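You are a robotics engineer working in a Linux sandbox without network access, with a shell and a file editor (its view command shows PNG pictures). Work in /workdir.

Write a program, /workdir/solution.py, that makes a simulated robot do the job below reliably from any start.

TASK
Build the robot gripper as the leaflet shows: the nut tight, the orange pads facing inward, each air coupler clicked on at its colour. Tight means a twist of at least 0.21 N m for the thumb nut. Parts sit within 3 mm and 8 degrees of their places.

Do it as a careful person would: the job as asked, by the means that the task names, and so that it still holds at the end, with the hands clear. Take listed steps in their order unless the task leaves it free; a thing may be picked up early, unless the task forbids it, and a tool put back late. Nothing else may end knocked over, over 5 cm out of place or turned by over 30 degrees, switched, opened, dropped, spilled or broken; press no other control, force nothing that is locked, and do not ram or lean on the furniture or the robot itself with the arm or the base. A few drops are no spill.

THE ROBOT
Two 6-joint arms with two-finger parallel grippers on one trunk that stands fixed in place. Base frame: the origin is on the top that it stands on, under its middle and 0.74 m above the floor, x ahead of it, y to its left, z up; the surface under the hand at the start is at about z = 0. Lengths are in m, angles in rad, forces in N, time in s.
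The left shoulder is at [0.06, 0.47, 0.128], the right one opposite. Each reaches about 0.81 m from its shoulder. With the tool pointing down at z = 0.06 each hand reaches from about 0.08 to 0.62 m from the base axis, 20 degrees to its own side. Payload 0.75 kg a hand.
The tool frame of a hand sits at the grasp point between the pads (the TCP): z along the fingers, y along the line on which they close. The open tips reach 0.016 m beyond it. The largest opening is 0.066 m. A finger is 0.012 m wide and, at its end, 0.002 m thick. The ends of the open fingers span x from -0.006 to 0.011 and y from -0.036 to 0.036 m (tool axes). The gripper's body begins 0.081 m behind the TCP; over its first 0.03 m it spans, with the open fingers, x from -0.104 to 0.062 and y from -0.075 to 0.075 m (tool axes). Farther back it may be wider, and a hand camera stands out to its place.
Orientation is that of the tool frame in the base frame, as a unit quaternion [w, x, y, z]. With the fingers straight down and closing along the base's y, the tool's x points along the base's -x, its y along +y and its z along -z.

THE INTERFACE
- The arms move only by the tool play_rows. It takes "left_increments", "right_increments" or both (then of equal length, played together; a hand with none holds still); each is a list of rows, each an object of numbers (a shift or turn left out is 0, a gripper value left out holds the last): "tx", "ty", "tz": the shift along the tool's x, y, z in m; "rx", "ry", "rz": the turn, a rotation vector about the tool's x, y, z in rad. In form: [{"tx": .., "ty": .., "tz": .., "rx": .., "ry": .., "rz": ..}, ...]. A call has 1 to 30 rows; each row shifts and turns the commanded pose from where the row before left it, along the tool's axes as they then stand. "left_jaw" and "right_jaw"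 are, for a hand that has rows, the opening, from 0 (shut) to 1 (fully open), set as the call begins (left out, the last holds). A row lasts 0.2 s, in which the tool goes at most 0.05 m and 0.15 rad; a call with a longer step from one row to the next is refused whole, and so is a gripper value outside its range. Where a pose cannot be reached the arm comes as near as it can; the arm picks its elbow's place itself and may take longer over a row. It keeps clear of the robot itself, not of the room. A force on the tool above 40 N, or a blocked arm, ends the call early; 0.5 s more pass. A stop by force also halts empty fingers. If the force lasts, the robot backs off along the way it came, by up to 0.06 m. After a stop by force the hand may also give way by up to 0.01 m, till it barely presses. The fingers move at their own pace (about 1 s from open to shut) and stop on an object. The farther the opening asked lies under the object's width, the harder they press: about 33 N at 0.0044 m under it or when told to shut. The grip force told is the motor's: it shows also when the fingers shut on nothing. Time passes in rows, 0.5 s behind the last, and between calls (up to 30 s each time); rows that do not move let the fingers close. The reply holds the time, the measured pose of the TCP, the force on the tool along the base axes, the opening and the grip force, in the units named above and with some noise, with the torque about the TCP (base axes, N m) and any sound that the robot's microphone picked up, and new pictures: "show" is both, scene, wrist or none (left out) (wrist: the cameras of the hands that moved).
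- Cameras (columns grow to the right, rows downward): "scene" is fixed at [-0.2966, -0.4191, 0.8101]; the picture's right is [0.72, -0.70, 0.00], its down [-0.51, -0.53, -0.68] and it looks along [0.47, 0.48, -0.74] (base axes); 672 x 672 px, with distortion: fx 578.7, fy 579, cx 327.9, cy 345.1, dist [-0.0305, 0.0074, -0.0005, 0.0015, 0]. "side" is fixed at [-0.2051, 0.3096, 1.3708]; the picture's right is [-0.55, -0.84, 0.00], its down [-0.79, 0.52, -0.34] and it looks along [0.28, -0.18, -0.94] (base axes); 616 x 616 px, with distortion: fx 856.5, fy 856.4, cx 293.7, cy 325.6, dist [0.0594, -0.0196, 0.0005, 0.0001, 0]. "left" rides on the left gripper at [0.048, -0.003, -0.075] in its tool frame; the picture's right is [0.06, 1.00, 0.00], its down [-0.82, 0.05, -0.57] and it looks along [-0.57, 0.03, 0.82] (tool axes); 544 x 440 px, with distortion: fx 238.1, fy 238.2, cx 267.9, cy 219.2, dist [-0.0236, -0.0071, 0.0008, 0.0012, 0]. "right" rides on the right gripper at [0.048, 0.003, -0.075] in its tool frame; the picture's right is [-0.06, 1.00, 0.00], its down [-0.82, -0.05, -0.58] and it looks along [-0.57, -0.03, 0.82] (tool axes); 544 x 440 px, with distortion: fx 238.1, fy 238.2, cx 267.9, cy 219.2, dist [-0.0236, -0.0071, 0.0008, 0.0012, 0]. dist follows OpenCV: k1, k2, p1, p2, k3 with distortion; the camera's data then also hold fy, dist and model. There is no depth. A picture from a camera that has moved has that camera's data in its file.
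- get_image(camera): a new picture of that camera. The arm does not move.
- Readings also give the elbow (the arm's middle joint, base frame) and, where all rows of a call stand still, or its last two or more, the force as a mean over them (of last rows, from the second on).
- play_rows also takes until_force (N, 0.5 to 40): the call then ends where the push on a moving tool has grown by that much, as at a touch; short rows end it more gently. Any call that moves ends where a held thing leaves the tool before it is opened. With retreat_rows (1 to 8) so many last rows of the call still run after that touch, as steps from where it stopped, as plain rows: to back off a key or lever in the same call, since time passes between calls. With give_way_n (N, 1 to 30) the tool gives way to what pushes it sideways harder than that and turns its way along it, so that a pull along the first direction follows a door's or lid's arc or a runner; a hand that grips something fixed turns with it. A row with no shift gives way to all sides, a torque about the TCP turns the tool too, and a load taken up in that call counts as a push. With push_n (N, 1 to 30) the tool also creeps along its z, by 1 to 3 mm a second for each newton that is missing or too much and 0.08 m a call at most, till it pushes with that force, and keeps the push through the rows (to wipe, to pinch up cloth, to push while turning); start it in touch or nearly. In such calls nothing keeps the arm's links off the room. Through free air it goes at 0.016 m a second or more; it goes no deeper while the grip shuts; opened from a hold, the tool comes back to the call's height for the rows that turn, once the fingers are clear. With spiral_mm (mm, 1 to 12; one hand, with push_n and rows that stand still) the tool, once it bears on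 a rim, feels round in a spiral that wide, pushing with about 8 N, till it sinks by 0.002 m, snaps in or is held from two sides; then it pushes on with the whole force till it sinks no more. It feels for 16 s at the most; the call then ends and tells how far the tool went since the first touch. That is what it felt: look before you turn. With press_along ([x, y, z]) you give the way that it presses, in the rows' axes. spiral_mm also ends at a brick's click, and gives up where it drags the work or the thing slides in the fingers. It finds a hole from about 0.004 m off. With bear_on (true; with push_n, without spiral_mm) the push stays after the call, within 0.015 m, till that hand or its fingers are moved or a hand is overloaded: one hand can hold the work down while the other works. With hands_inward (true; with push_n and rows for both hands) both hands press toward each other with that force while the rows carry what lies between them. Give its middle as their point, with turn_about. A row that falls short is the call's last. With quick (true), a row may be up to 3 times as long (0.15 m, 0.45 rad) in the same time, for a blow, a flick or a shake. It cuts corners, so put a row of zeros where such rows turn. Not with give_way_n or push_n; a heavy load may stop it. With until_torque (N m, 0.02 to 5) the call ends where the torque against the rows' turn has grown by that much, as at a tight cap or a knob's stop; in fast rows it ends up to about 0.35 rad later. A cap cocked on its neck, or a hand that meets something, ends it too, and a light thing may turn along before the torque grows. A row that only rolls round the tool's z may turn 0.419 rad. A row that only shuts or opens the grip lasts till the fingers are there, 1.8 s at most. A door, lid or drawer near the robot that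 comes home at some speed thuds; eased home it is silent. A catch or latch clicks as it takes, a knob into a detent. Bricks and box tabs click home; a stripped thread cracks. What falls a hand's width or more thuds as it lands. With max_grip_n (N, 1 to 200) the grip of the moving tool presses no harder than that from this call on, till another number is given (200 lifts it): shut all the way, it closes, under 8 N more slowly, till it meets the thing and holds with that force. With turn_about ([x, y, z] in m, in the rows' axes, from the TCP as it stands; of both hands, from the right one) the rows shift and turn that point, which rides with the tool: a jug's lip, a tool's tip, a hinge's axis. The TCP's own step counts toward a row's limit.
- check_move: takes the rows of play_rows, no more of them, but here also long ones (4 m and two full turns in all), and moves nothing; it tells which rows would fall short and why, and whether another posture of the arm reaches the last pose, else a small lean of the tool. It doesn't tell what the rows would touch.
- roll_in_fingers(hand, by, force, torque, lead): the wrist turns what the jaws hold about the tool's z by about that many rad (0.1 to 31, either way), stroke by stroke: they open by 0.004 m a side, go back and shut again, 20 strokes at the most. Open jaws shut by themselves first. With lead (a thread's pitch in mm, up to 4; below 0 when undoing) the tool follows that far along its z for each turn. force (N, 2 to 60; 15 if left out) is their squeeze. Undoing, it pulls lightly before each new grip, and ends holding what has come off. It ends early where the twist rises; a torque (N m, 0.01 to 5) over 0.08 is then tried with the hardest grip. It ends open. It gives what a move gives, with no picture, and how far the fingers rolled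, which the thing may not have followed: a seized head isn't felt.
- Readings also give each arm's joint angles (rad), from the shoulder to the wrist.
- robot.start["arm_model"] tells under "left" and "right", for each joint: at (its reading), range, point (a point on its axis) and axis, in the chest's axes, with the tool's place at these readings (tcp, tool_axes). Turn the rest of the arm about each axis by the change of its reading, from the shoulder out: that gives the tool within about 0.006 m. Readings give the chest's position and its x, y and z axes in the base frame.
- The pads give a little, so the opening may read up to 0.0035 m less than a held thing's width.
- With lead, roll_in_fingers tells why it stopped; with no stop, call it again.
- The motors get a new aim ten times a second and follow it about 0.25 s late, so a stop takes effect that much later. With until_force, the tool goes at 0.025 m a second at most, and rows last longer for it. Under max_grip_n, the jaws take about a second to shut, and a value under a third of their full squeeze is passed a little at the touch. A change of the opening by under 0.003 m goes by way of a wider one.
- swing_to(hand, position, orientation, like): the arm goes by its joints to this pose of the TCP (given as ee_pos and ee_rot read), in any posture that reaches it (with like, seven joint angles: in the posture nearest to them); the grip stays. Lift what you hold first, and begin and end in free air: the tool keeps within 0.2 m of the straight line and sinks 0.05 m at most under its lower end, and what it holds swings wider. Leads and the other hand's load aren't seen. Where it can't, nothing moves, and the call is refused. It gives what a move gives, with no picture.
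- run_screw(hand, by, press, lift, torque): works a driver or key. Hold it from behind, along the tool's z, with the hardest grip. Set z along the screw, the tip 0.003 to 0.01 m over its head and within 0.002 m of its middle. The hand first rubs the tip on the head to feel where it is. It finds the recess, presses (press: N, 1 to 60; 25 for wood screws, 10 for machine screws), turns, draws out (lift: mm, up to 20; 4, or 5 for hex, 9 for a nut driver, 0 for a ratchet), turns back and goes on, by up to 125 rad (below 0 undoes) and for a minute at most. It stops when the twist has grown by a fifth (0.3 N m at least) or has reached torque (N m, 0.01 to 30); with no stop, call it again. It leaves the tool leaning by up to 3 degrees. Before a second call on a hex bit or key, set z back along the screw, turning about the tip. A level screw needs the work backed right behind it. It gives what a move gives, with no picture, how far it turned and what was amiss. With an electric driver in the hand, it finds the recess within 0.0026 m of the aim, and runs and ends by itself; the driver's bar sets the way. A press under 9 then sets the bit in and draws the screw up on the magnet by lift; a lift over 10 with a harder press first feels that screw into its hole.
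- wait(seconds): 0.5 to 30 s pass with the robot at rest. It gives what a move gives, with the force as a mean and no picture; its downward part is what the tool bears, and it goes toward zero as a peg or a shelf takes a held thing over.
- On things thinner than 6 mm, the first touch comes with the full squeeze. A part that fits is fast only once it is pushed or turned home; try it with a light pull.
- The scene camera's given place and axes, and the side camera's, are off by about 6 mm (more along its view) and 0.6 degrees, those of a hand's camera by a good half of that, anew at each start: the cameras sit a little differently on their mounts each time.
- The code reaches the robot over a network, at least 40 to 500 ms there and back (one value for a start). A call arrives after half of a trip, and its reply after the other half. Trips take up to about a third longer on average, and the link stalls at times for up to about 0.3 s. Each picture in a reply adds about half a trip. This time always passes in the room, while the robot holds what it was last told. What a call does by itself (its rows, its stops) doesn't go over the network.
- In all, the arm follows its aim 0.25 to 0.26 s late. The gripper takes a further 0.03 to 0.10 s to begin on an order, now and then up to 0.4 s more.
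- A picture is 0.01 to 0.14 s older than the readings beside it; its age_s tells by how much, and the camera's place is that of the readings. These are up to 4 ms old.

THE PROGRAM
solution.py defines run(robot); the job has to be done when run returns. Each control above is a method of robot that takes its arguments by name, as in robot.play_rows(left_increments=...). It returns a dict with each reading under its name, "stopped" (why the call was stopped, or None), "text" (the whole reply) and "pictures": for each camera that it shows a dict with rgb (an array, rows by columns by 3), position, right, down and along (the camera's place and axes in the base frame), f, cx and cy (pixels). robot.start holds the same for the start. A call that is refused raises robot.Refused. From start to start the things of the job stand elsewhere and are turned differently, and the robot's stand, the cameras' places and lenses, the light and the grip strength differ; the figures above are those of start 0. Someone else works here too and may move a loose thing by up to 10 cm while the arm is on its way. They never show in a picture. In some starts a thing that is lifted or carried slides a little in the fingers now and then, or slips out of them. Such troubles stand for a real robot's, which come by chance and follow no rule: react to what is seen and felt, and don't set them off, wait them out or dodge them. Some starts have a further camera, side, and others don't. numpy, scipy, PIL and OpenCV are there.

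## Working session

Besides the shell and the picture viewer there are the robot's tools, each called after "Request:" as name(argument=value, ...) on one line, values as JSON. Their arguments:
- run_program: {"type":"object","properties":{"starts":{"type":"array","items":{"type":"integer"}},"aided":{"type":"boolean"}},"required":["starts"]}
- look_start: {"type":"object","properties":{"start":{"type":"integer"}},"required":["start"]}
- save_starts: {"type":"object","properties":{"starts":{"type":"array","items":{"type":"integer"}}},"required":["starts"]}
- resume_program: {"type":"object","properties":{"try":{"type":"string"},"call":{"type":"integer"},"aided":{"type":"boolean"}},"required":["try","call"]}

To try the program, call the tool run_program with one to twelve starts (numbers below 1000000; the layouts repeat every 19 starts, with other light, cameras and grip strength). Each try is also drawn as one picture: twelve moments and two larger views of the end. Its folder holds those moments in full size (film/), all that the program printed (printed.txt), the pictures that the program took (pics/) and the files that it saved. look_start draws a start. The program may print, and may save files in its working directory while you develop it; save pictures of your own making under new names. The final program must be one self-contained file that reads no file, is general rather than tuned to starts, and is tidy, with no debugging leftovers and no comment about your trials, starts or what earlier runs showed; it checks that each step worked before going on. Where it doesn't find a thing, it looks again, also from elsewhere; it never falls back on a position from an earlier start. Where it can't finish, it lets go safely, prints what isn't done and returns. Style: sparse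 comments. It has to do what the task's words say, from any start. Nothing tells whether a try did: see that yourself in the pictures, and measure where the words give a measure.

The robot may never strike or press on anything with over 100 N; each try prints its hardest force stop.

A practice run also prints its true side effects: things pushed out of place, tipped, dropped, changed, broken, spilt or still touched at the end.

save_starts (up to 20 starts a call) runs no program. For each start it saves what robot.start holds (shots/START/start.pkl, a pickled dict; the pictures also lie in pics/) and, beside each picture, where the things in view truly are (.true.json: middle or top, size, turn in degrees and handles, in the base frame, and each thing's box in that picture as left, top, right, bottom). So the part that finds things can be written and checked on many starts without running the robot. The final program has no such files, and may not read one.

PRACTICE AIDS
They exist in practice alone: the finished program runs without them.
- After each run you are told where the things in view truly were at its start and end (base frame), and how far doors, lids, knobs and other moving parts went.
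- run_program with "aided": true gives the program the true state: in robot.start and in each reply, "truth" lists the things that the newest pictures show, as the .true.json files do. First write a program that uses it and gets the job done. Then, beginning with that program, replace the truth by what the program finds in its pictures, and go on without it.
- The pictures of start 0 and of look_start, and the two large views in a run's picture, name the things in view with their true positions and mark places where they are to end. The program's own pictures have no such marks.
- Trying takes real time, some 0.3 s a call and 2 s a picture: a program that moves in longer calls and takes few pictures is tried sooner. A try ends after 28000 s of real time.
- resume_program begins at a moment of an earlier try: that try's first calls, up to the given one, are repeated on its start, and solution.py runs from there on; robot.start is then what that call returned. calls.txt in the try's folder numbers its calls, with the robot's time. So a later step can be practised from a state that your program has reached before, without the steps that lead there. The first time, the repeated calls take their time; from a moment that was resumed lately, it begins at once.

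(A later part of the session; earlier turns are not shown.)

View /workdir/v/a.png

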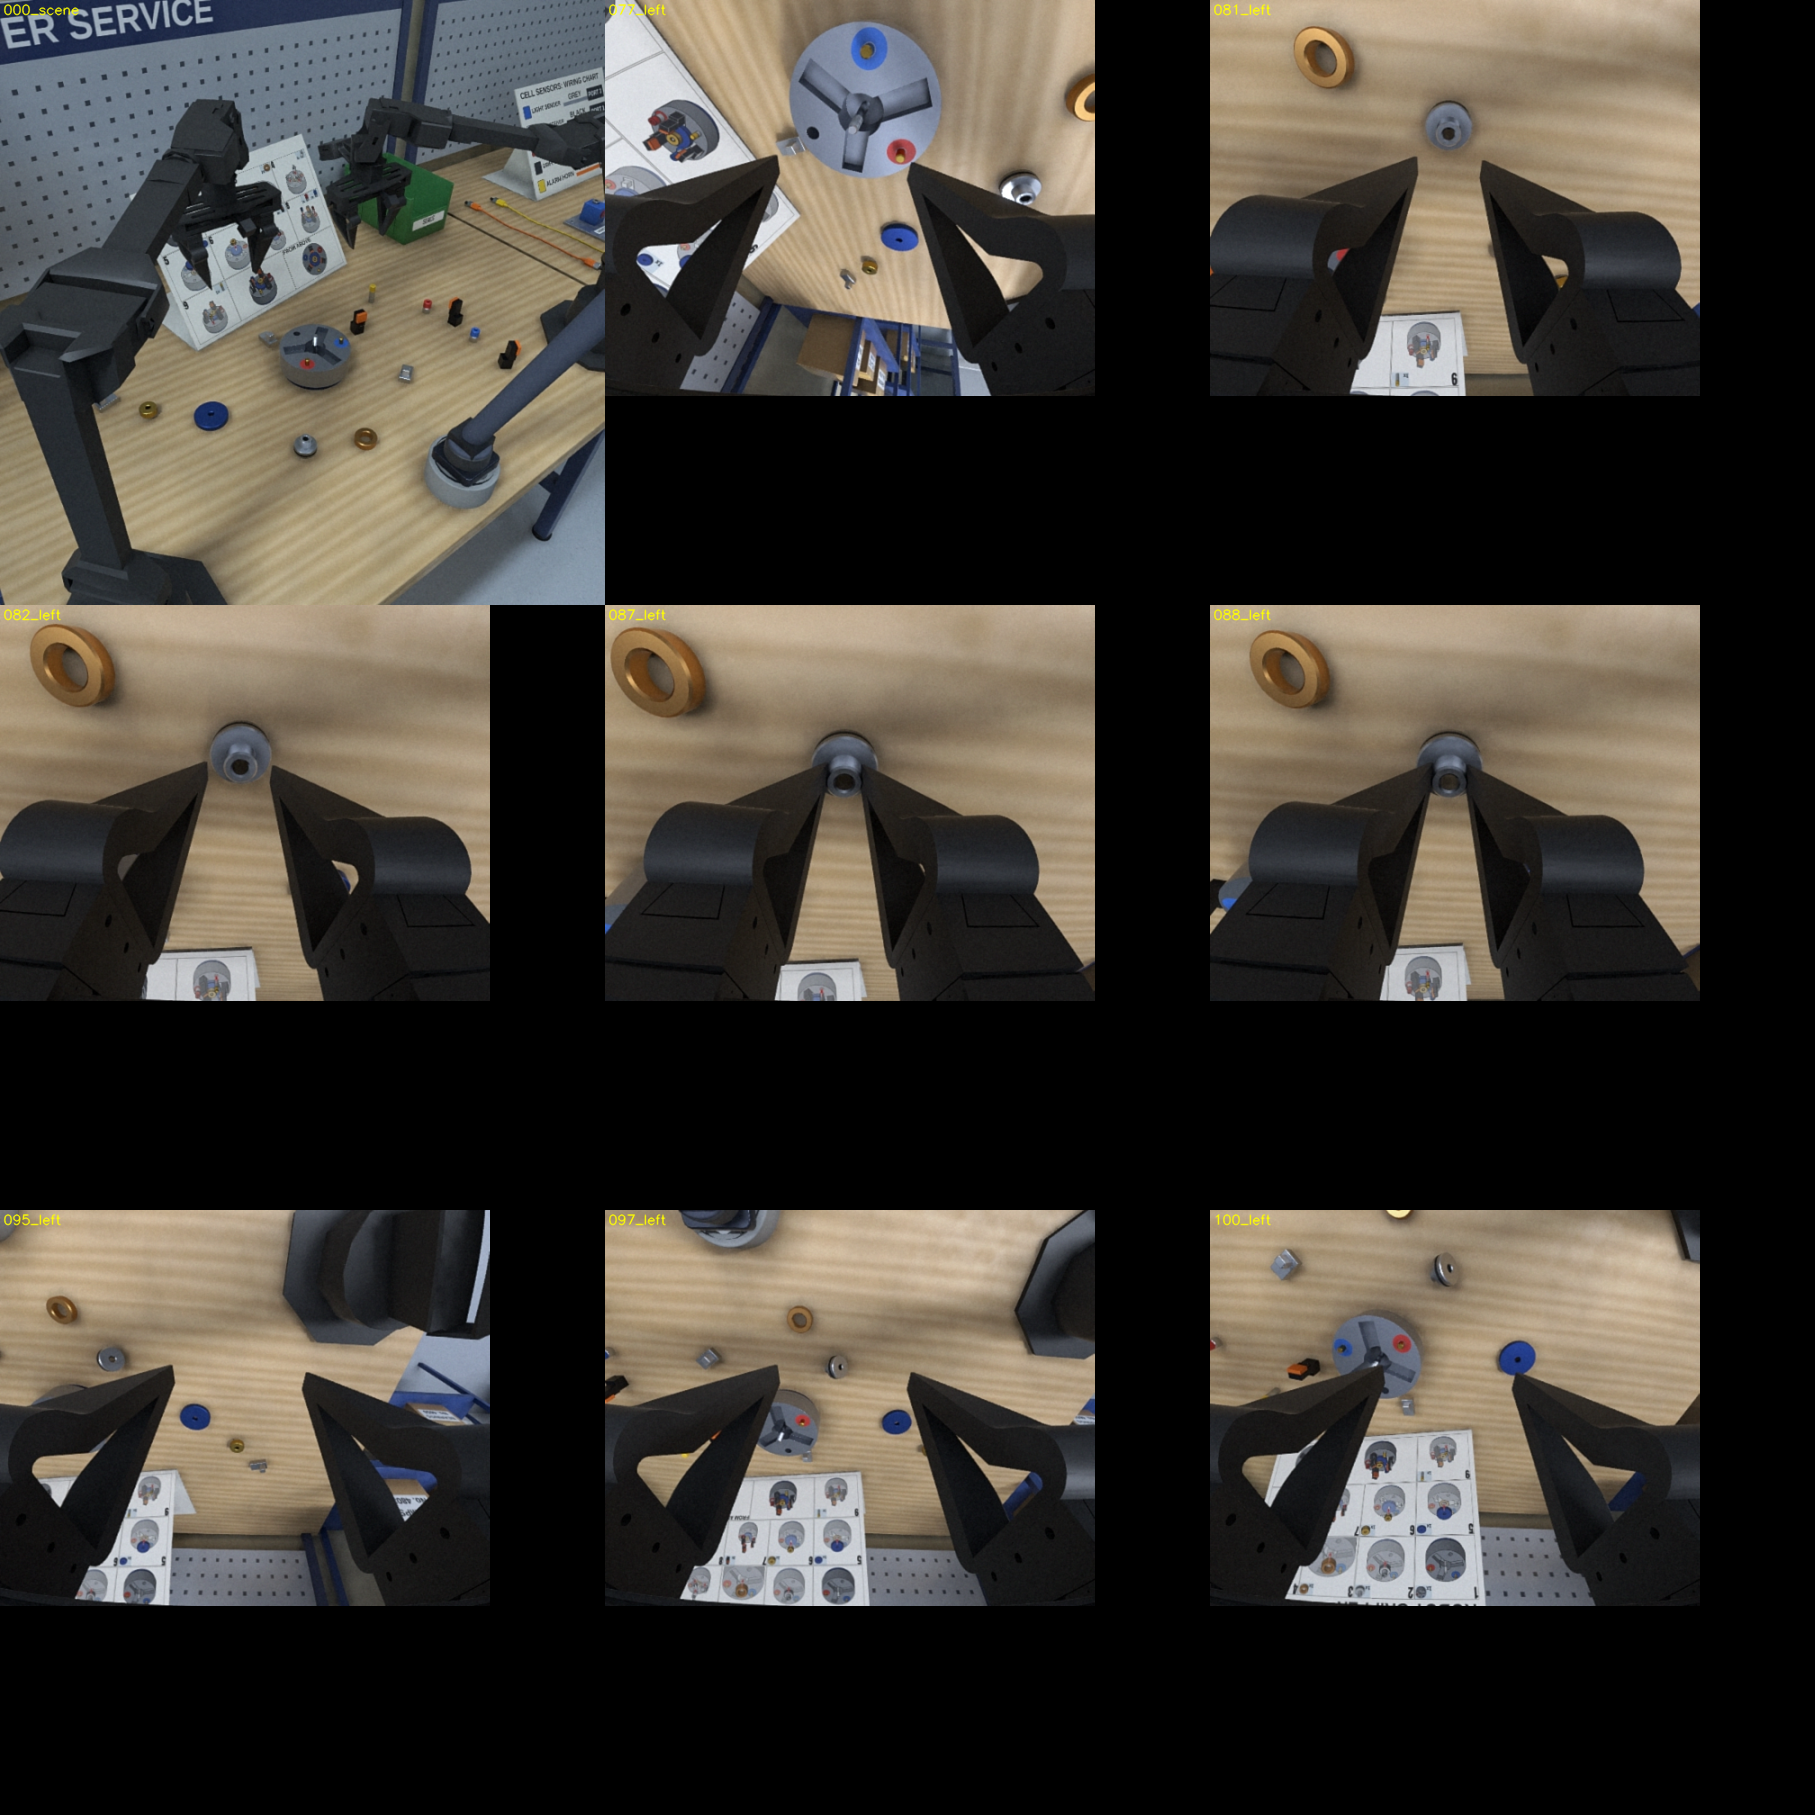

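```bash
cd /workdir; cat lib_parts.py; cat lib_see.py
```

```text
from lib_geo import *
WOOD, STEEL, BRASS, BRONZE, BLUE, RED, ORANGE, BLACK, SHEEN, MIRROR = range(10)
TOP = 50.
STUD = 75.5
PORT = 47.1
POST = 7.3
PITCH = 1.25


def around(radius, degrees, z=0.):
    return flat(yaw=degrees * DEG) @ flat(radius, z=z)


def body_shape():
    solids = [Cylinder(62, (5, TOP), STEEL)]
    solids += [Box((0, 55), (-10.4, 10.4), (TOP - 12, TOP), 0, a * DEG) for a in (60, 180, 300)]
    solids += [Cylinder(18.3, (TOP - 28, TOP), 0), Cylinder(6.1, (TOP - 20, TOP), 0, (PORT, 0)),
               Cylinder(3.8, (TOP - 28, STUD), STEEL)]
    for angle, colour in ((120, RED), (240, BLUE)):
        at = around(PORT, angle)[:2, 3]
        solids += [Cylinder(12.4, (TOP - 1, TOP), colour, at), Cylinder(3.8, (TOP - .5, TOP + 10.7), BRASS, at)]
    return Shape(solids, 2.2)


def coupler_shape(colour):
    return Shape([Cylinder(7.55, (.9, 17), STEEL), Cylinder(8.05, (15.8, 27), colour), Cylinder(3, (15, 27), 0)], 1.)


class Mark:
    """A patch of colour by which a part is spotted."""

    def __init__(self, tints, points):
        self.tints, self.at = tints, points.mean(0)
        self.area = np.sort(np.ptp(points, axis=0))[1:].prod() * 0.8


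class Handle:
    """A place where the pads can take a part, closing along the y of the axes that this turn gives."""

    def __init__(self, at, turn, width, handicap):
        self.at, self.R, self.width, self.handicap = np.array(at, float), rot(np.array(turn) * DEG), width, handicap


class Kind:
    """A sort of part. Its frame has z up from its foot and, if it has sides, x outward once fitted.

    waist: where the pads take it; widths: its width there, closing along its y and its x;
    seats: its places in the body's frame; gate: the height of its foot at which it must be in line;
    falls: the turns (degrees about its x and y) in which it may lie when toppled;
    short: how far above its seat it is let go.
    """

    def __init__(self, name, shape, waist, widths, seats, gate, falls, short=0.):
        self.name, self.shape, self.waist, self.widths = name, shape, np.array(waist, float), widths
        self.seats, self.gate, self.short, self.round = seats, gate, short, len(widths) == 1
        top = ORANGE if ORANGE in shape.tints else shape.tints[shape.skin[:, 2].argmax()]
        self.marks = [Mark([top], shape.skin[shape.tints == top])]
        self.marks += [Mark([SHEEN, ORANGE], shape.skin)] * int(top == ORANGE)
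        self.middle = shape.skin.mean(0)
        quarters = range(0, 4, 2 if self.round else 1)
        self.handles = [Handle(waist, UP * 90 * i, widths[i % 2], i % 2 * .5) for i in quarters]
        self.upright_handles = self.handles[:1 if self.round else 4]
        self.handles += [Handle((*waist[:2], shape.height / 2), (a, 0, 0), shape.height, 3) for a in (90, -90)]
        corners = shape.corners[:, 0]
        self.handles += [Handle((0, 0, 6), UP * a, np.ptp(corners[corners[:, 2] < 12, 1]), 4) for a in (0, 180)]
        self.rests = [np.eye(4)] + [self.lying(rot(np.r_[turn, 0] * DEG)) for turn in falls]

    def lying(self, R):
        """Its pose on the table when turned by R, with its middle over the origin."""
        return pose(-np.r_[(R @ self.middle)[:2], (self.shape.corners[:, 0] @ R[2]).min()], R)


BODY = body_shape()
PISTON = Kind('piston', Shape([Cylinder(17.45, (0, 12.5), STEEL), Cylinder(17.45, (4.7, 8), BLACK),
                               Cylinder(8.45, (12, 26.4), STEEL), Cylinder(5.1, (-1, 26.4), 0)]),
              (0, 0, 24), [17.6], [flat(z=TOP - 28)], STUD, [(0, 90), (0, 122), (0, 180)])
RING = Kind('bronze ring', Shape([Cylinder(18.2, (0, 13), BRONZE, taper=1.4), Cylinder(10.6, (-1, 13), 0)]),
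            (0, 0, 11.5), [35.6], [flat(z=TOP - 13.7)], TOP, [(0, 90)], short=7.)
SLIDE = Kind('jaw slide', Shape([Box((-17.5, 17.5), (-9.45, 9.45), (0, 12.1), STEEL),
                                 Box((POST - 5.25, POST + 5.25), (-5.2, 5.2), (11, 25.7), STEEL)]),
             (POST, 0, 19.5), [11, 11], [around(36.5, a, TOP - 12) for a in (60, 180, 300)], TOP,
             [(90, 0), (-90, 0), (106, 0), (-106, 0), (0, 90), (0, -90), (0, 110), (0, -145)])
COVER = Kind('round cover', Shape([Cylinder(27.8, (1.5, 9.7), BLUE), Cylinder(5.15, (-1, 9.7), 0)]),
             (0, 0, 7.5), [56], [flat(z=TOP)], STUD, [])
NUT = Kind('thumb nut', Shape([Cylinder(7.5, (0, 7), BRASS), Cylinder(13.35, (5.5, 8), BRASS),
                               Cylinder(14.5, (6.3, 17), BRASS, taper=1.15), Cylinder(4.95, (-1, 17), 0)]),
           (0, 0, 11.5), [28], [flat(z=TOP + 10)], STUD, [(0, 90), (0, 180)], short=7.5)
FINGER = Kind('gripper finger', Shape([Box((-9.75, 9.75), (-9.8, 9.8), (0, 21.6), BLACK),
                                       Box((-9.2, 1.4), (-9.8, 9.8), (21, 52.5), BLACK),
                                       Box((-14.8, -9.2), (-9.8, 9.8), (34.4, 52.5), ORANGE)]),
              (-5, 0, 41.5), [20, 17], [around(36.5 + POST, a, TOP) for a in (60, 180, 300)], TOP + 14,
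              [(90, 0), (-90, 0), (0, -82), (0, 105), (0, 180)])
COUPLERS = [
    Kind(name + ' air coupler', coupler_shape(colour), (0, 0, 20.5), [16], [around(PORT, angle, TOP)], TOP + 10.7,
         [(0, 90), (0, 180)]) for name, colour, angle in (('red', RED, 120), ('blue', BLUE, 240))]
SENSOR = Kind('jaw sensor', Shape([Cylinder(5.7, (1, 31), STEEL), Cylinder(5.95, (30.3, 42), BRASS)], 1.),
              (0, 0, 33.5), [12], [around(PORT, 0, TOP - 20)], TOP, [(0, 90), (0, 180)])
ORDER = [PISTON, RING, SLIDE, SLIDE, SLIDE, COVER, NUT, FINGER, FINGER, FINGER, *COUPLERS, SENSOR]


class Part:
    def __init__(self, kind, T, score=0., perched=False):
        self.kind, self.T, self.score, self.perched = kind, T, score, perched
        self.middle, self.upright = carry(T, kind.middle), T[2, 2] > .95

    def equals(self, other):
        turn = norm((self.T - other.T)[:3, :3], axis=0)
        return norm(self.middle - other.middle) < 6 and turn[2] < .35 and (self.kind.round or turn[0] < .35)

    def overlaps(self, other):
        depths = other.kind.shape.depth(carry(inv(other.T) @ self.T, self.kind.shape.skin))
        return norm(self.middle - other.middle) < 12 or np.mean(depths > -1) > .25
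from lib_parts import *
GRAIN = 1.25
# Mean and spread of ln(R/G), ln(B/G) and ln(G) for each colour, measured against the table top.
LOOKS = [(WOOD, (0, 0, -.15), (.035, .08, .35)),
         (STEEL, (-.17, .30, -.05), (.055, .09, .45)),
         (BRASS, (.04, -.50, -.25), (.06, .13, .35)),
         (BRASS, (.02, -1.0, .05), (.08, .27, .25)),
         (BRONZE, (.17, -.31, -.25), (.055, .10, .4)),
         (BLUE, (-.56, .82, -.5), (.18, .2, .5)),
         (RED, (.72, .20, -.8), (.2, .14, .4)),
         (ORANGE, (.50, -.42, -.5), (.12, .22, .4)),
         (BLACK, (-.13, .28, -1.5), (.14, .24, .42))]


def colours(view):
    """For each colour, how surely each pixel has it."""
    if not hasattr(view, 'colours'):
        r, g, b = np.log(view.img + 4).transpose(2, 0, 1)
        look = np.dstack([r - g, b - g, g])
        plain = look[::3, ::3][view.covered[::3, ::3] == 0]
        wood = np.array([.18, -.31, 5.])
        for spread in ((.13, .15, .9), (.07, .1, .6), (.04, .07, .4)):
            near = plain[(np.abs(plain - wood) < spread).all(1)]
            wood = np.median(near, 0) if len(near) > 100 else wood
        odds = np.zeros((MIRROR,) + g.shape, np.float32)
        for colour, mean, spread in LOOKS:
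            odds[colour] += np.exp(-.5 * (((look - wood - mean) / spread) ** 2).sum(2))
        odds *= (view.covered == 0) / (odds.sum(0) + 0.003)
        odds[SHEEN] = odds[BLACK] + odds[STEEL]
        view.colours = odds
    return view.colours


def on_plane(T, rays, z):
    """Where rays of a camera at T meet the level z."""
    d = rays @ T[:3, :3].T
    return T[:3, 3] + d * ((z - T[2, 3]) / np.minimum(d[..., 2], -1e-3))[..., None]


def blobs(view, tints, z, least, most):
    """The places, on the level z, of the patches of these colours that have such an area."""
    mask = (sum(colours(view)[c] for c in tints) > .5).astype(np.uint8)
    _, _, stats, middles = cv2.connectedComponentsWithStats(mask)
    rays, pixels = view.rays(np.nan_to_num(middles)), stats[:, cv2.CC_STAT_AREA]
    P = on_plane(view.T, rays, z)
    areas = pixels * (carry(inv(view.T), P)[:, 2] / view.K[0, 0]) ** 2 / norm(rays, axis=1)
    steep = (view.T[2, 3] - z) / norm(P - view.T[:3, 3], axis=1) > 0.55
    return P[steep & (pixels > 7) & (areas > least) & (areas < most)]


def in_sight(view, point, solids):
    P = np.linspace(point, view.T[:3, 3], 100)
    return all(solid.depth(carry(inv(T), P)).max() < -2 for T, solid in solids)


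class Window:
    """A view's colours round a point, as seen by a camera aimed at it."""

    def __init__(self, view, centre, radius):
        c = carry(inv(view.T), centre)
        self.range, self.half = norm(c), int(radius / GRAIN)
        across = np.cross([0, 1, 0], c)
        R = np.stack([a / norm(a) for a in (across, np.cross(c, across), c)], 1)
        self.T = view.T @ pose(R=R)
        x, y = np.meshgrid(*[np.arange(-self.half, self.half + 1) * GRAIN] * 2)
        P = np.dstack([x, y, x * 0 + self.range]) @ R.T
        self.open, uv = view.shows(P).astype(np.float32), view.project(P)
        self.colours = [view.sample(uv, layer) * self.open for layer in colours(view)]

    def match(self, T, shape, slack):
        """Shifts a shape over the table to where its colours agree best. Returns the agreement and the pose."""
        P = carry(inv(self.T) @ T, shape.skin)
        order, level = np.argsort(-P[:, 2]), shape.outward @ T[2, :3] > .8
        metal, black = shape.tints <= BRONZE, shape.tints == BLACK
        tints = np.select([metal & ~level, black & level], [MIRROR, SHEEN], shape.tints)
        uv = (P[order, :2] / P[order, 2:] * self.range / GRAIN + self.half + .5).astype(int)
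        low, high, n = uv.min(0) - 4, uv.max(0) + 5, int(slack / GRAIN)
        if low.min() < n or high.max() > 2 * self.half - n:
            return 0., T
        drawn = np.zeros((high - low)[::-1], np.uint8)
        drawn[uv[:, 1] - low[1], uv[:, 0] - low[0]] = tints[order]
        rim = cv2.dilate(drawn, np.ones((7, 7))) * (cv2.dilate(drawn, np.ones((3, 3))) == 0) > 0
        area = np.s_[low[1] - n:high[1] + n, low[0] - n:high[0] + n]

        def overlap(layer, mask):
            return cv2.matchTemplate(layer[area], mask.astype(np.float32), cv2.TM_CCORR)

        plain = (drawn > 0) & (drawn != MIRROR)
        met = sum(overlap(self.colours[c], (drawn == c) - 1. * rim) for c in np.unique(drawn[plain]))
        score = met / np.maximum(overlap(self.open, plain), 0.7 * plain.sum() + 1)
        v, u = np.unravel_index(score.argmax(), score.shape)
        middle = carry(T, shape.skin.mean(0))
        ray = carry(inv(self.T), middle)
        ray = ray / ray[2] + np.array([u - n, v - n, 0]) * GRAIN / self.range
        return float(score[v, u]), pose(on_plane(self.T, ray, middle[2]) - middle) @ T


def refit(view, T, shape, pivot, sigmas, reaches, blockers=()):
    """Fits a pose near T, along the base's axes and about a pivot. Returns it with the share of edges met."""
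    into = inv(view.T)
    others = [(into @ S, other, 0.7) for S, other in blockers if norm(S[:2, 3] - T[:2, 3]) < 130]
    x, _, share = fit(view, lambda v: into @ about(pivot, v) @ T, shape, np.zeros(6), prior(*sigmas), reaches, others)
    show(view, into @ about(pivot, x) @ T, shape, others)
    return about(pivot, x) @ T, share


def rated(view, window, kind, T):
    """The part fitted near T, scored by its colours and by how many of its edges are met and missed."""
    sigmas = (2, 2, .3, .002, .002, .002 if kind.round and abs(T[2, 2]) > .99 else .2)
    for reaches in ((6, 4), (4, 2.5, 2)):
        T, share = refit(view, T, kind.shape, carry(T, kind.middle), sigmas, reaches)
    showing = len(visible(view, inv(view.T) @ T, kind.shape, [])) / (.55 * len(kind.shape.corners))
    agreement = window.match(T, kind.shape, GRAIN)[0]
    return Part(kind, T, agreement + (share - .4) * showing + (.4 if T[2, 2] > .95 else .35))


def sought(view, kind, T, slack):
    window = Window(view, carry(T, kind.middle), 70)
    return rated(view, window, kind, window.match(T, kind.shape, slack)[1])


def guesses(view, kind, mark, seed, rests):
    """How a part whose mark shows at the seed may lie there."""
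    window, eye = Window(view, seed, norm(kind.shape.skin - mark.at, axis=1).max() + 21), view.T[:3, 3]
    for rest in rests:
        tries = []
        for yaw in np.arange(0, 360, 360 if kind.round and abs(rest[2, 2]) > .99 else 15) * DEG:
            T = flat(yaw=yaw) @ rest
            at = carry(T, mark.at)
            shift = eye + (seed - eye) * (eye[2] - at[2]) / (eye[2] - seed[2]) - at
            tries.append(window.match(pose(shift) @ T, kind.shape, 9))
        scores = np.array([score for score, _ in tries])
        peaks = (scores >= np.roll(scores, 1)) & (scores >= np.roll(scores, -1)) & (scores > max(.3, scores.max() - .2))
        for i in [i for i in np.argsort(-scores) if peaks[i]][:3]:
            yield rated(view, window, kind, tries[i][1])


def confirmed(views, part, solids):
    """The part as scored by the nearest views that show it, and by how well they agree."""
    views = [view for view in sorted(views, key=lambda view: norm(view.T[:3, 3] - part.middle))
             if view.shows(carry(inv(view.T) @ part.T, part.kind.shape.skin[::5])).mean() > .7
             and in_sight(view, part.middle, solids)]
    if len(views) < 2:
        return part
    found = [sought(view, part.kind, part.T, 3) for view in views[:4]]
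    middle = np.mean([one.middle for one in found], 0)
    return Part(part.kind, max(found, key=lambda one: one.score).T,
                np.mean([one.score - .03 * norm(one.middle - middle) for one in found]))


def spot(views, kind, rests, wanted, solids):
    """The ways in which a part may lie at the patches of its colour, of those at a wanted place."""
    found = [part for view in views for mark in kind.marks
             for seed in blobs(view, mark.tints, mark.at[2], 0.2 * mark.area, 2.5 * mark.area + 200)
             if wanted(seed) and in_sight(view, seed, solids) for part in guesses(view, kind, mark, seed, rests)]
    distinct = []
    for part in sorted(found, key=lambda part: -part.score):
        rivals = [other for other in distinct if norm(other.middle - part.middle) < 25]
        if part.score > 1 and len(rivals) < 10 and not any(map(part.equals, rivals)):
            distinct.append(part)
    return [confirmed(views, part, solids) for part in distinct]


def find_again(view, part):
    """The part near where it is thought to lie, or upside down there, with some credit for that."""
    poses = [part.T] + [flat(*part.middle[:2]) @ rest for rest in part.kind.rests if rest[2, 2] * part.T[2, 2] < -.95]
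    again = max((sought(view, part.kind, T, 9) for T in poses), key=lambda found: found.score)
    again.score += .2
    return again


class Assembly:
    """The outside of the body with what is fitted to it."""

    def __init__(self, fitted):
        pieces = [(np.eye(4), BODY)] + [(part.T, part.kind.shape) for part in fitted]
        self.skin = np.concatenate([carry(T, shape.skin) for T, shape in pieces])
        self.outward = np.concatenate([shape.outward @ T[:3, :3].T for T, shape in pieces])
        self.tints = np.concatenate([shape.tints for _, shape in pieces])


def find_body(view, fitted, fixtures):
    """Finds the body by its coloured ports, wherever it shows. Returns its pose with the share of edges met."""
    whole, best = Assembly(fitted), (None, 0.)
    for kind in COUPLERS:
        port = pose(-kind.seats[0][:3, 3])
        for seed in blobs(view, kind.marks[0].tints, TOP, 120, 900):
            if not in_sight(view, seed, fixtures):
                continue
            window, yaws = Window(view, seed, 150), np.arange(0, 360, 8) * DEG
            score, T = max((window.match(flat(*seed[:2], yaw, TOP) @ port, whole, 12) for yaw in yaws),
                           key=lambda found: found[0])
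            if score > .3:
                T, share = refit(view, T, BODY, carry(T, UP * TOP), (15, 15, 15, .06, .06, .1), COARSE[1:],
                                 [(T @ part.T, part.kind.shape) for part in fitted])
                best = max(best, (T, share * min(1, 2 * view.shows(carry(inv(view.T) @ T, BODY.corners[:, 0])).mean())),
                           key=lambda found: found[1])
    return best


def levelled(T, pivot):
    """The body's pose flat on the table, with the pivot where T has it."""
    S = flat(yaw=yaw_of(T))
    S[:2, 3] = (carry(T, pivot) - carry(S, pivot))[:2]
    return S


class Table:
    """Where the views show bare table top, and what stands on it besides the parts."""
    CELL = 5.

    def __init__(self, views):
        x, y = np.meshgrid(np.arange(-150, 850, self.CELL), np.arange(-700, 700, self.CELL))
        self.cells = np.dstack([x, y, 0 * x])
        wood, seen, strange = np.zeros((3,) + x.shape, np.float32)
        for view in views:
            P = carry(inv(view.T), self.cells)
            uv, shown = view.project(P), view.shows(P) & (norm(P, axis=2) < 2.2 * view.T[2, 3])
            wood = np.maximum(wood, view.sample(uv, colours(view)[WOOD]) * shown)
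            strange += (1 - view.sample(uv, colours(view)[:SHEEN].sum(0))) * shown
            seen += shown
        self.bare, self.taken = wood > .5, (wood <= .5) & (seen > 0)
        self.clutter = [self.leaflet()] + self.walls() + self.boxes(self.taken & (strange > .4 * seen))
        self.room = cv2.distanceTransform(self.bare.astype(np.uint8), cv2.DIST_L2, 3) * self.CELL

    def leaflet(self):
        """The leaning board, found by its foot."""
        n, half, best = 56, 212, (-np.inf, None)
        grid = np.dstack(np.meshgrid(*[np.arange(-n, n + 1) * self.CELL] * 2))
        signs = self.taken.astype(np.float32) - self.bare
        for yaw in np.arange(-45, 46, 1.5) * DEG:
            x, y = (grid @ rot(UP * yaw)[:2, :2]).transpose(2, 0, 1)
            foot = (x > 0) & (x < 40) & (np.abs(y) < half)
            round_it = (x > -25) & (x < 40) & (np.abs(y) < half + 45) & ~foot
            score = cv2.filter2D(signs, -1, foot - 1. * round_it, borderType=cv2.BORDER_CONSTANT)
            at = np.unravel_index(score.argmax(), score.shape)
            best = max(best, (score[at], flat(*self.cells[at][:2], yaw)), key=lambda found: found[0])
        return best[1] @ pose((-5, 0, 0), rot([0, .537, 0])), Box((0, 200), (-half, half), (0, 310), STEEL)

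    def walls(self):
        """Blocks for all that lies beyond the table's sides and back."""
        x, y, far = self.cells[0, :, 0], self.cells[:, 0, 1], 1200
        rows = y[self.taken[:, (x > 150) & (x < 400)].mean(1) > .5]
        columns = x[self.taken[np.abs(y) < 450].mean(0) > .85]
        spans = (((-far, far), (min(rows[rows > 480], default=y[-1]), far)),
                 ((-far, far), (-far, max(rows[rows < -480], default=y[0]))),
                 ((min(columns[columns > 640], default=x[-1]), far), (-far, far)))
        return [(np.eye(4), Box(*span, (-far, far), STEEL)) for span in spans]

    def boxes(self, mask):
        mask = cv2.morphologyEx(mask.astype(np.uint8), cv2.MORPH_OPEN, np.ones((5, 5)))
        out = []
        for contour in cv2.findContours(mask, cv2.RETR_EXTERNAL, cv2.CHAIN_APPROX_NONE)[0]:
            P = self.cells[contour[:, 0, 1], contour[:, 0, 0]]
            low, high = P.min(0) - 8, P.max(0) + 8
            if (high - low).max() > 70:
                out.append((np.eye(4), Box((low[0], high[0]), (low[1], high[1]), (0, 135), STEEL)))
        return out

    def room_at(self, p):
        column, row = ((p[:2] - self.cells[0, 0, :2]) / self.CELL + .5).astype(int)
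        return self.room[row, column] if 0 <= row < len(self.room) and 0 <= column < len(self.room[0]) else 0
```

```bash
cd /workdir; cat b.sh rep.sh rp.py w10.py lib_dev.py; cat runs/017_start44/pics/100_left.json | head -c 1200
```

```text
python3 mk.py lib_geo.py lib_parts.py lib_arm.py lib_see.py lib_perch.py lib_cal.py lib_plan.py lib_job.py lib_dev.py "$@"
for d in runs/$1_start*; do echo "== ${d#runs/}"; awk '/ PART /{p=$3" "$4} /TROUBLE|UNSURE|DOUBT|press|snug|split|no view|GAVE|Error/{print p": "$0}' $d/notes.txt | sed 's/; the commanded pose.*//; s/ None$//' | cut -c1-${2:-150} | awk '{k=$1$2$4$5$6$7$8} c[k]++<3'; done
"""replay helpers"""
import pickle,re,sys
exec(open('/workdir/solution.py').read())
KINDS={k.name:k for k in ORDER}
class Run:
    def __init__(s,run):
        s.name=run; s.L=pickle.load(open(f'/workdir/runs/{run}/log.pkl','rb')); s.notes=open(f'/workdir/runs/{run}/notes.txt').read().split('\n')
        S=s.reply(0)
        class R: start=S
        s.robot=R; s.arms=[Arm(R,h,[]) for h in ('left','right')]; s.arm=dict(zip(('left','right'),s.arms))
        cal=[n for n in s.notes if ' CAL ' in n]
        if cal: s.z=np.array(eval(cal[-1].split(' CAL ')[1])); Calibration(s.arms,np.eye(4)).adopt(s.z)
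    def reply(s,i):
        r=dict(s.L[i][2]); r['pictures']={k:dict(p,rgb=cv2.imdecode(p['rgb'],1)) for k,p in r.get('pictures',{}).items()}; return r
    def side(s,i):
        n,k,r=s.L[i]; return k.get('hand') or ('left' if 'left_increments' in k else 'right' if 'right_increments' in k else None)
    def at(s,i,pics=True):
        a=s.arm[s.side(i)]; a.take(s.reply(i) if pics else s.L[i][2]); return a
    def view(s,i):
        a=s.at(i); return a.view(a.reply)
def near_truth(r,p,name=None):
    C=[t for t in r.get('truth') or [] if (t['name']==name if name else t['name'] in KINDS)]
    return min(C,key=lambda t:norm(np.array(t['centre'])*1e3-p)) if C else None
"""replay all surveys of runs with take_stock; compare with truth"""
from rp import *
import time,rp
def tilt(T): return np.arccos(T[2,2].clip(-1,1))/DEG
def centre(k,T):
    P=k.shape.corners[:,0]; return carry(T,(P.min(0)+P.max(0))/2)
for run in sys.argv[2:]:
    R=Run(run); job=Job(R.robot); cal=[n for n in R.notes if ' CAL ' in n]; Calibration(job.arms,np.eye(4)).adopt(np.array(eval(cal[-1].split(' CAL ')[1]))); A={a.side:a for a in job.arms}
    groups=[];cur=[];fitted=[]
    for n in R.notes:
        if ' SURVEY ' in n: cur.append(int(n.split()[0]))
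        if ' BODY ' in n and cur: groups.append(cur); cur=[]
    for gi,idx in enumerate(groups[:int(sys.argv[1])]):
        T={}
        for i in idx:
            for t in R.L[i][2].get('truth') or []:
                if 'centre' in t: T[t['name'],tuple(np.round(t['centre'],2))]=t
        P=[t for t in T.values() if t['name'] in KINDS]
        if gi and (not any(t['tilt']>5 for t in P) or any(t['foot_top_z'][0]>.015 for t in P)): continue
        views=[A[R.side(i)].view(R.reply(i)) for i in idx]; t0=time.process_time()
        job.scene.table=job.scene.table or Table(views); job.locate_body(views); job.take_stock(views); out=[]
        for t in P:
            c=np.array(t['centre'])*1e3; k=KINDS[t['name']]
            p=min([p for p in job.scene.loose if p.kind is k],key=lambda p:norm(p.middle-c),default=None)
            ok=p and norm(centre(k,p.T)-c)<14 and abs(tilt(p.T)-t['tilt'])<10 and (k.round or abs(wrap(yaw_of(p.T)-t['yaw']*DEG))<.35)
            if not ok: out.append('MISS %s t%d->%s'%(k.name[-6:],t['tilt'],p and 't%d d%d %.2f'%(tilt(p.T),norm(centre(k,p.T)-c),p.score)))
            elif t['tilt']>5: out.append('%s t%d %.2f'%(k.name[-6:],t['tilt'],p.score))
        print(run[4:],idx[0],len(job.scene.loose),'min %.2f'%min(p.score for p in job.scene.loose),'%ds'%(time.process_time()-t0),*out,flush=True)
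from lib_job import *
import pickle as _pk, time as _tm, traceback as _tb
np.set_printoptions(suppress=True, linewidth=200, precision=2)
_NOTES, _SHOWN, _LOG = [], [], []
def note(*a):
    _NOTES.append('%d ' % (len(_LOG) - 1) + ' '.join('%.2f' % v if isinstance(v, float) else str(v) for v in a).replace('\n', ' | '))
def show(view, T, shape, blockers=()):
    _SHOWN.append((len(_LOG) - 1, view.project(carry(T, visible(view, T, shape, blockers)[:, 0])).astype(np.float32)))
class Logged:
    def __init__(s, robot): s._r = robot; s.start = robot.start; s.Refused = robot.Refused; _LOG.append(('start', {}, s._slim(robot.start))); s.t0 = _tm.time()
    def _slim(s, r):
        r = dict(r); r['pictures'] = {k: dict(p, rgb=cv2.imencode('.png', p['rgb'])[1]) for k, p in r.get('pictures', {}).items()}; return r
    def save(s):
        _pk.dump(_LOG, open('log.pkl', 'wb')); _pk.dump(_SHOWN, open('shown.pkl', 'wb')); open('notes.txt', 'w').write('\n'.join(_NOTES) + '\n'); print('real s', round(_tm.time() - s.t0))
    def __getattr__(s, name):
        f = getattr(s._r, name)
        def g(**k):
            try: r = f(**k)
            except s.Refused as e:
                _LOG.append((name, k, {'refused': str(e)})); raise
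            _LOG.append((name, k, s._slim(r))); return r
        return g
def true_pose(t):
    return flat(t['centre'][0] * 1e3, t['centre'][1] * 1e3, (t['yaw'] - (90 if 'body' in t['name'] else 0)) * DEG)
def truth_of(reply, part):
    things = reply.get('truth') or []
    B = [true_pose(t) for t in things if 'body' in t['name']]
    C = [t for t in things if t['name'] == part.kind.name]
    if not B or not C: return ''
    out = []
    for t in C:
        p = carry(inv(B[0]), np.array(t['centre']) * 1e3)
        if norm(p[:2] - part.T[:2, 3]) < 25: out.append('T(r %.1f a %.0f foot %.0f yaw %.0f tilt %s)' % (norm(p[:2]), np.arctan2(p[1], p[0]) / DEG % 360, t['foot_top_z'][0] * 1e3, (t['yaw'] - yaw_of(B[0]) / DEG) % 360, t['tilt']))
    return ' '.join(out) + ' B%s' % np.r_[B[0][:2, 3], yaw_of(B[0]) / DEG].round()
def true_hold(load):
    arm = load.arm
    C = [t for t in arm.reply.get('truth') or [] if t['name'] == load.kind.name]
    if not C: return ''
    t = min(C, key=lambda t: norm(np.array(t['centre']) * 1e3 - arm.tool[:3, 3]))
    c = np.array([-2.5 if load.kind is FINGER else 0, 0, load.kind.shape.height / 2])
    return '%s t%d' % ((carry(inv(arm.tool), np.array(t['centre']) * 1e3) - carry(load.hold, c)).round(1), t['tilt'])
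def stock(job, near):
    return ' '.join('%s(%d,%d%s)%.2f' % (p.kind.name.split()[-1 if 'air' not in p.kind.name else 0], *p.middle[:2], '' if p.upright else ',t%d' % round(np.arccos(p.T[2, 2].clip(-1, 1)) / DEG), p.score) for p in job.scene.loose if near is None or norm(p.middle - near) < 70)
def all_truth(job, kind):
    return ' '.join('%s(%d,%d,%d y%d t%d)' % (t['name'].split()[-1], *(np.array(t['centre']) * 1e3), t['yaw'], t['tilt']) for t in job.active.reply.get('truth') or [] if t['name'] == kind.name)
def error(job, seat):
    return '%s %s' % ((untwist(inv(seat) @ inv(job.scene.body) @ job.active.tool @ job.load.hold) * [1, 1, 1, 1 / DEG, 1 / DEG, 1 / DEG]).round(1), job.active.reply[job.active.side + '_contact_force'])
def run(robot):
    robot = Logged(robot)
    try:
        job = Job(robot)
        try: job.work()
        except Trouble as t: note('GAVE UP', t); print('gave up', t)
        job.finish()
    except Exception:
        note(_tb.format_exc()); print(_tb.format_exc()[-600:])
    robot.save()
{"position": [0.1891, 0.1309, 0.3204], "right": [-0.0843, 0.9964, -0.0052], "down": [0.795, 0.0705, 0.6024], "along": [0.6007, 0.0467, -0.7981], "f": 238.1, "cx": 267.9, "cy": 219.2, "fy": 238.2, "dist": [-0.0236, -0.0071, 0.0008, 0.0012, 0], "model": "radial", "age_s": 0.031}
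```

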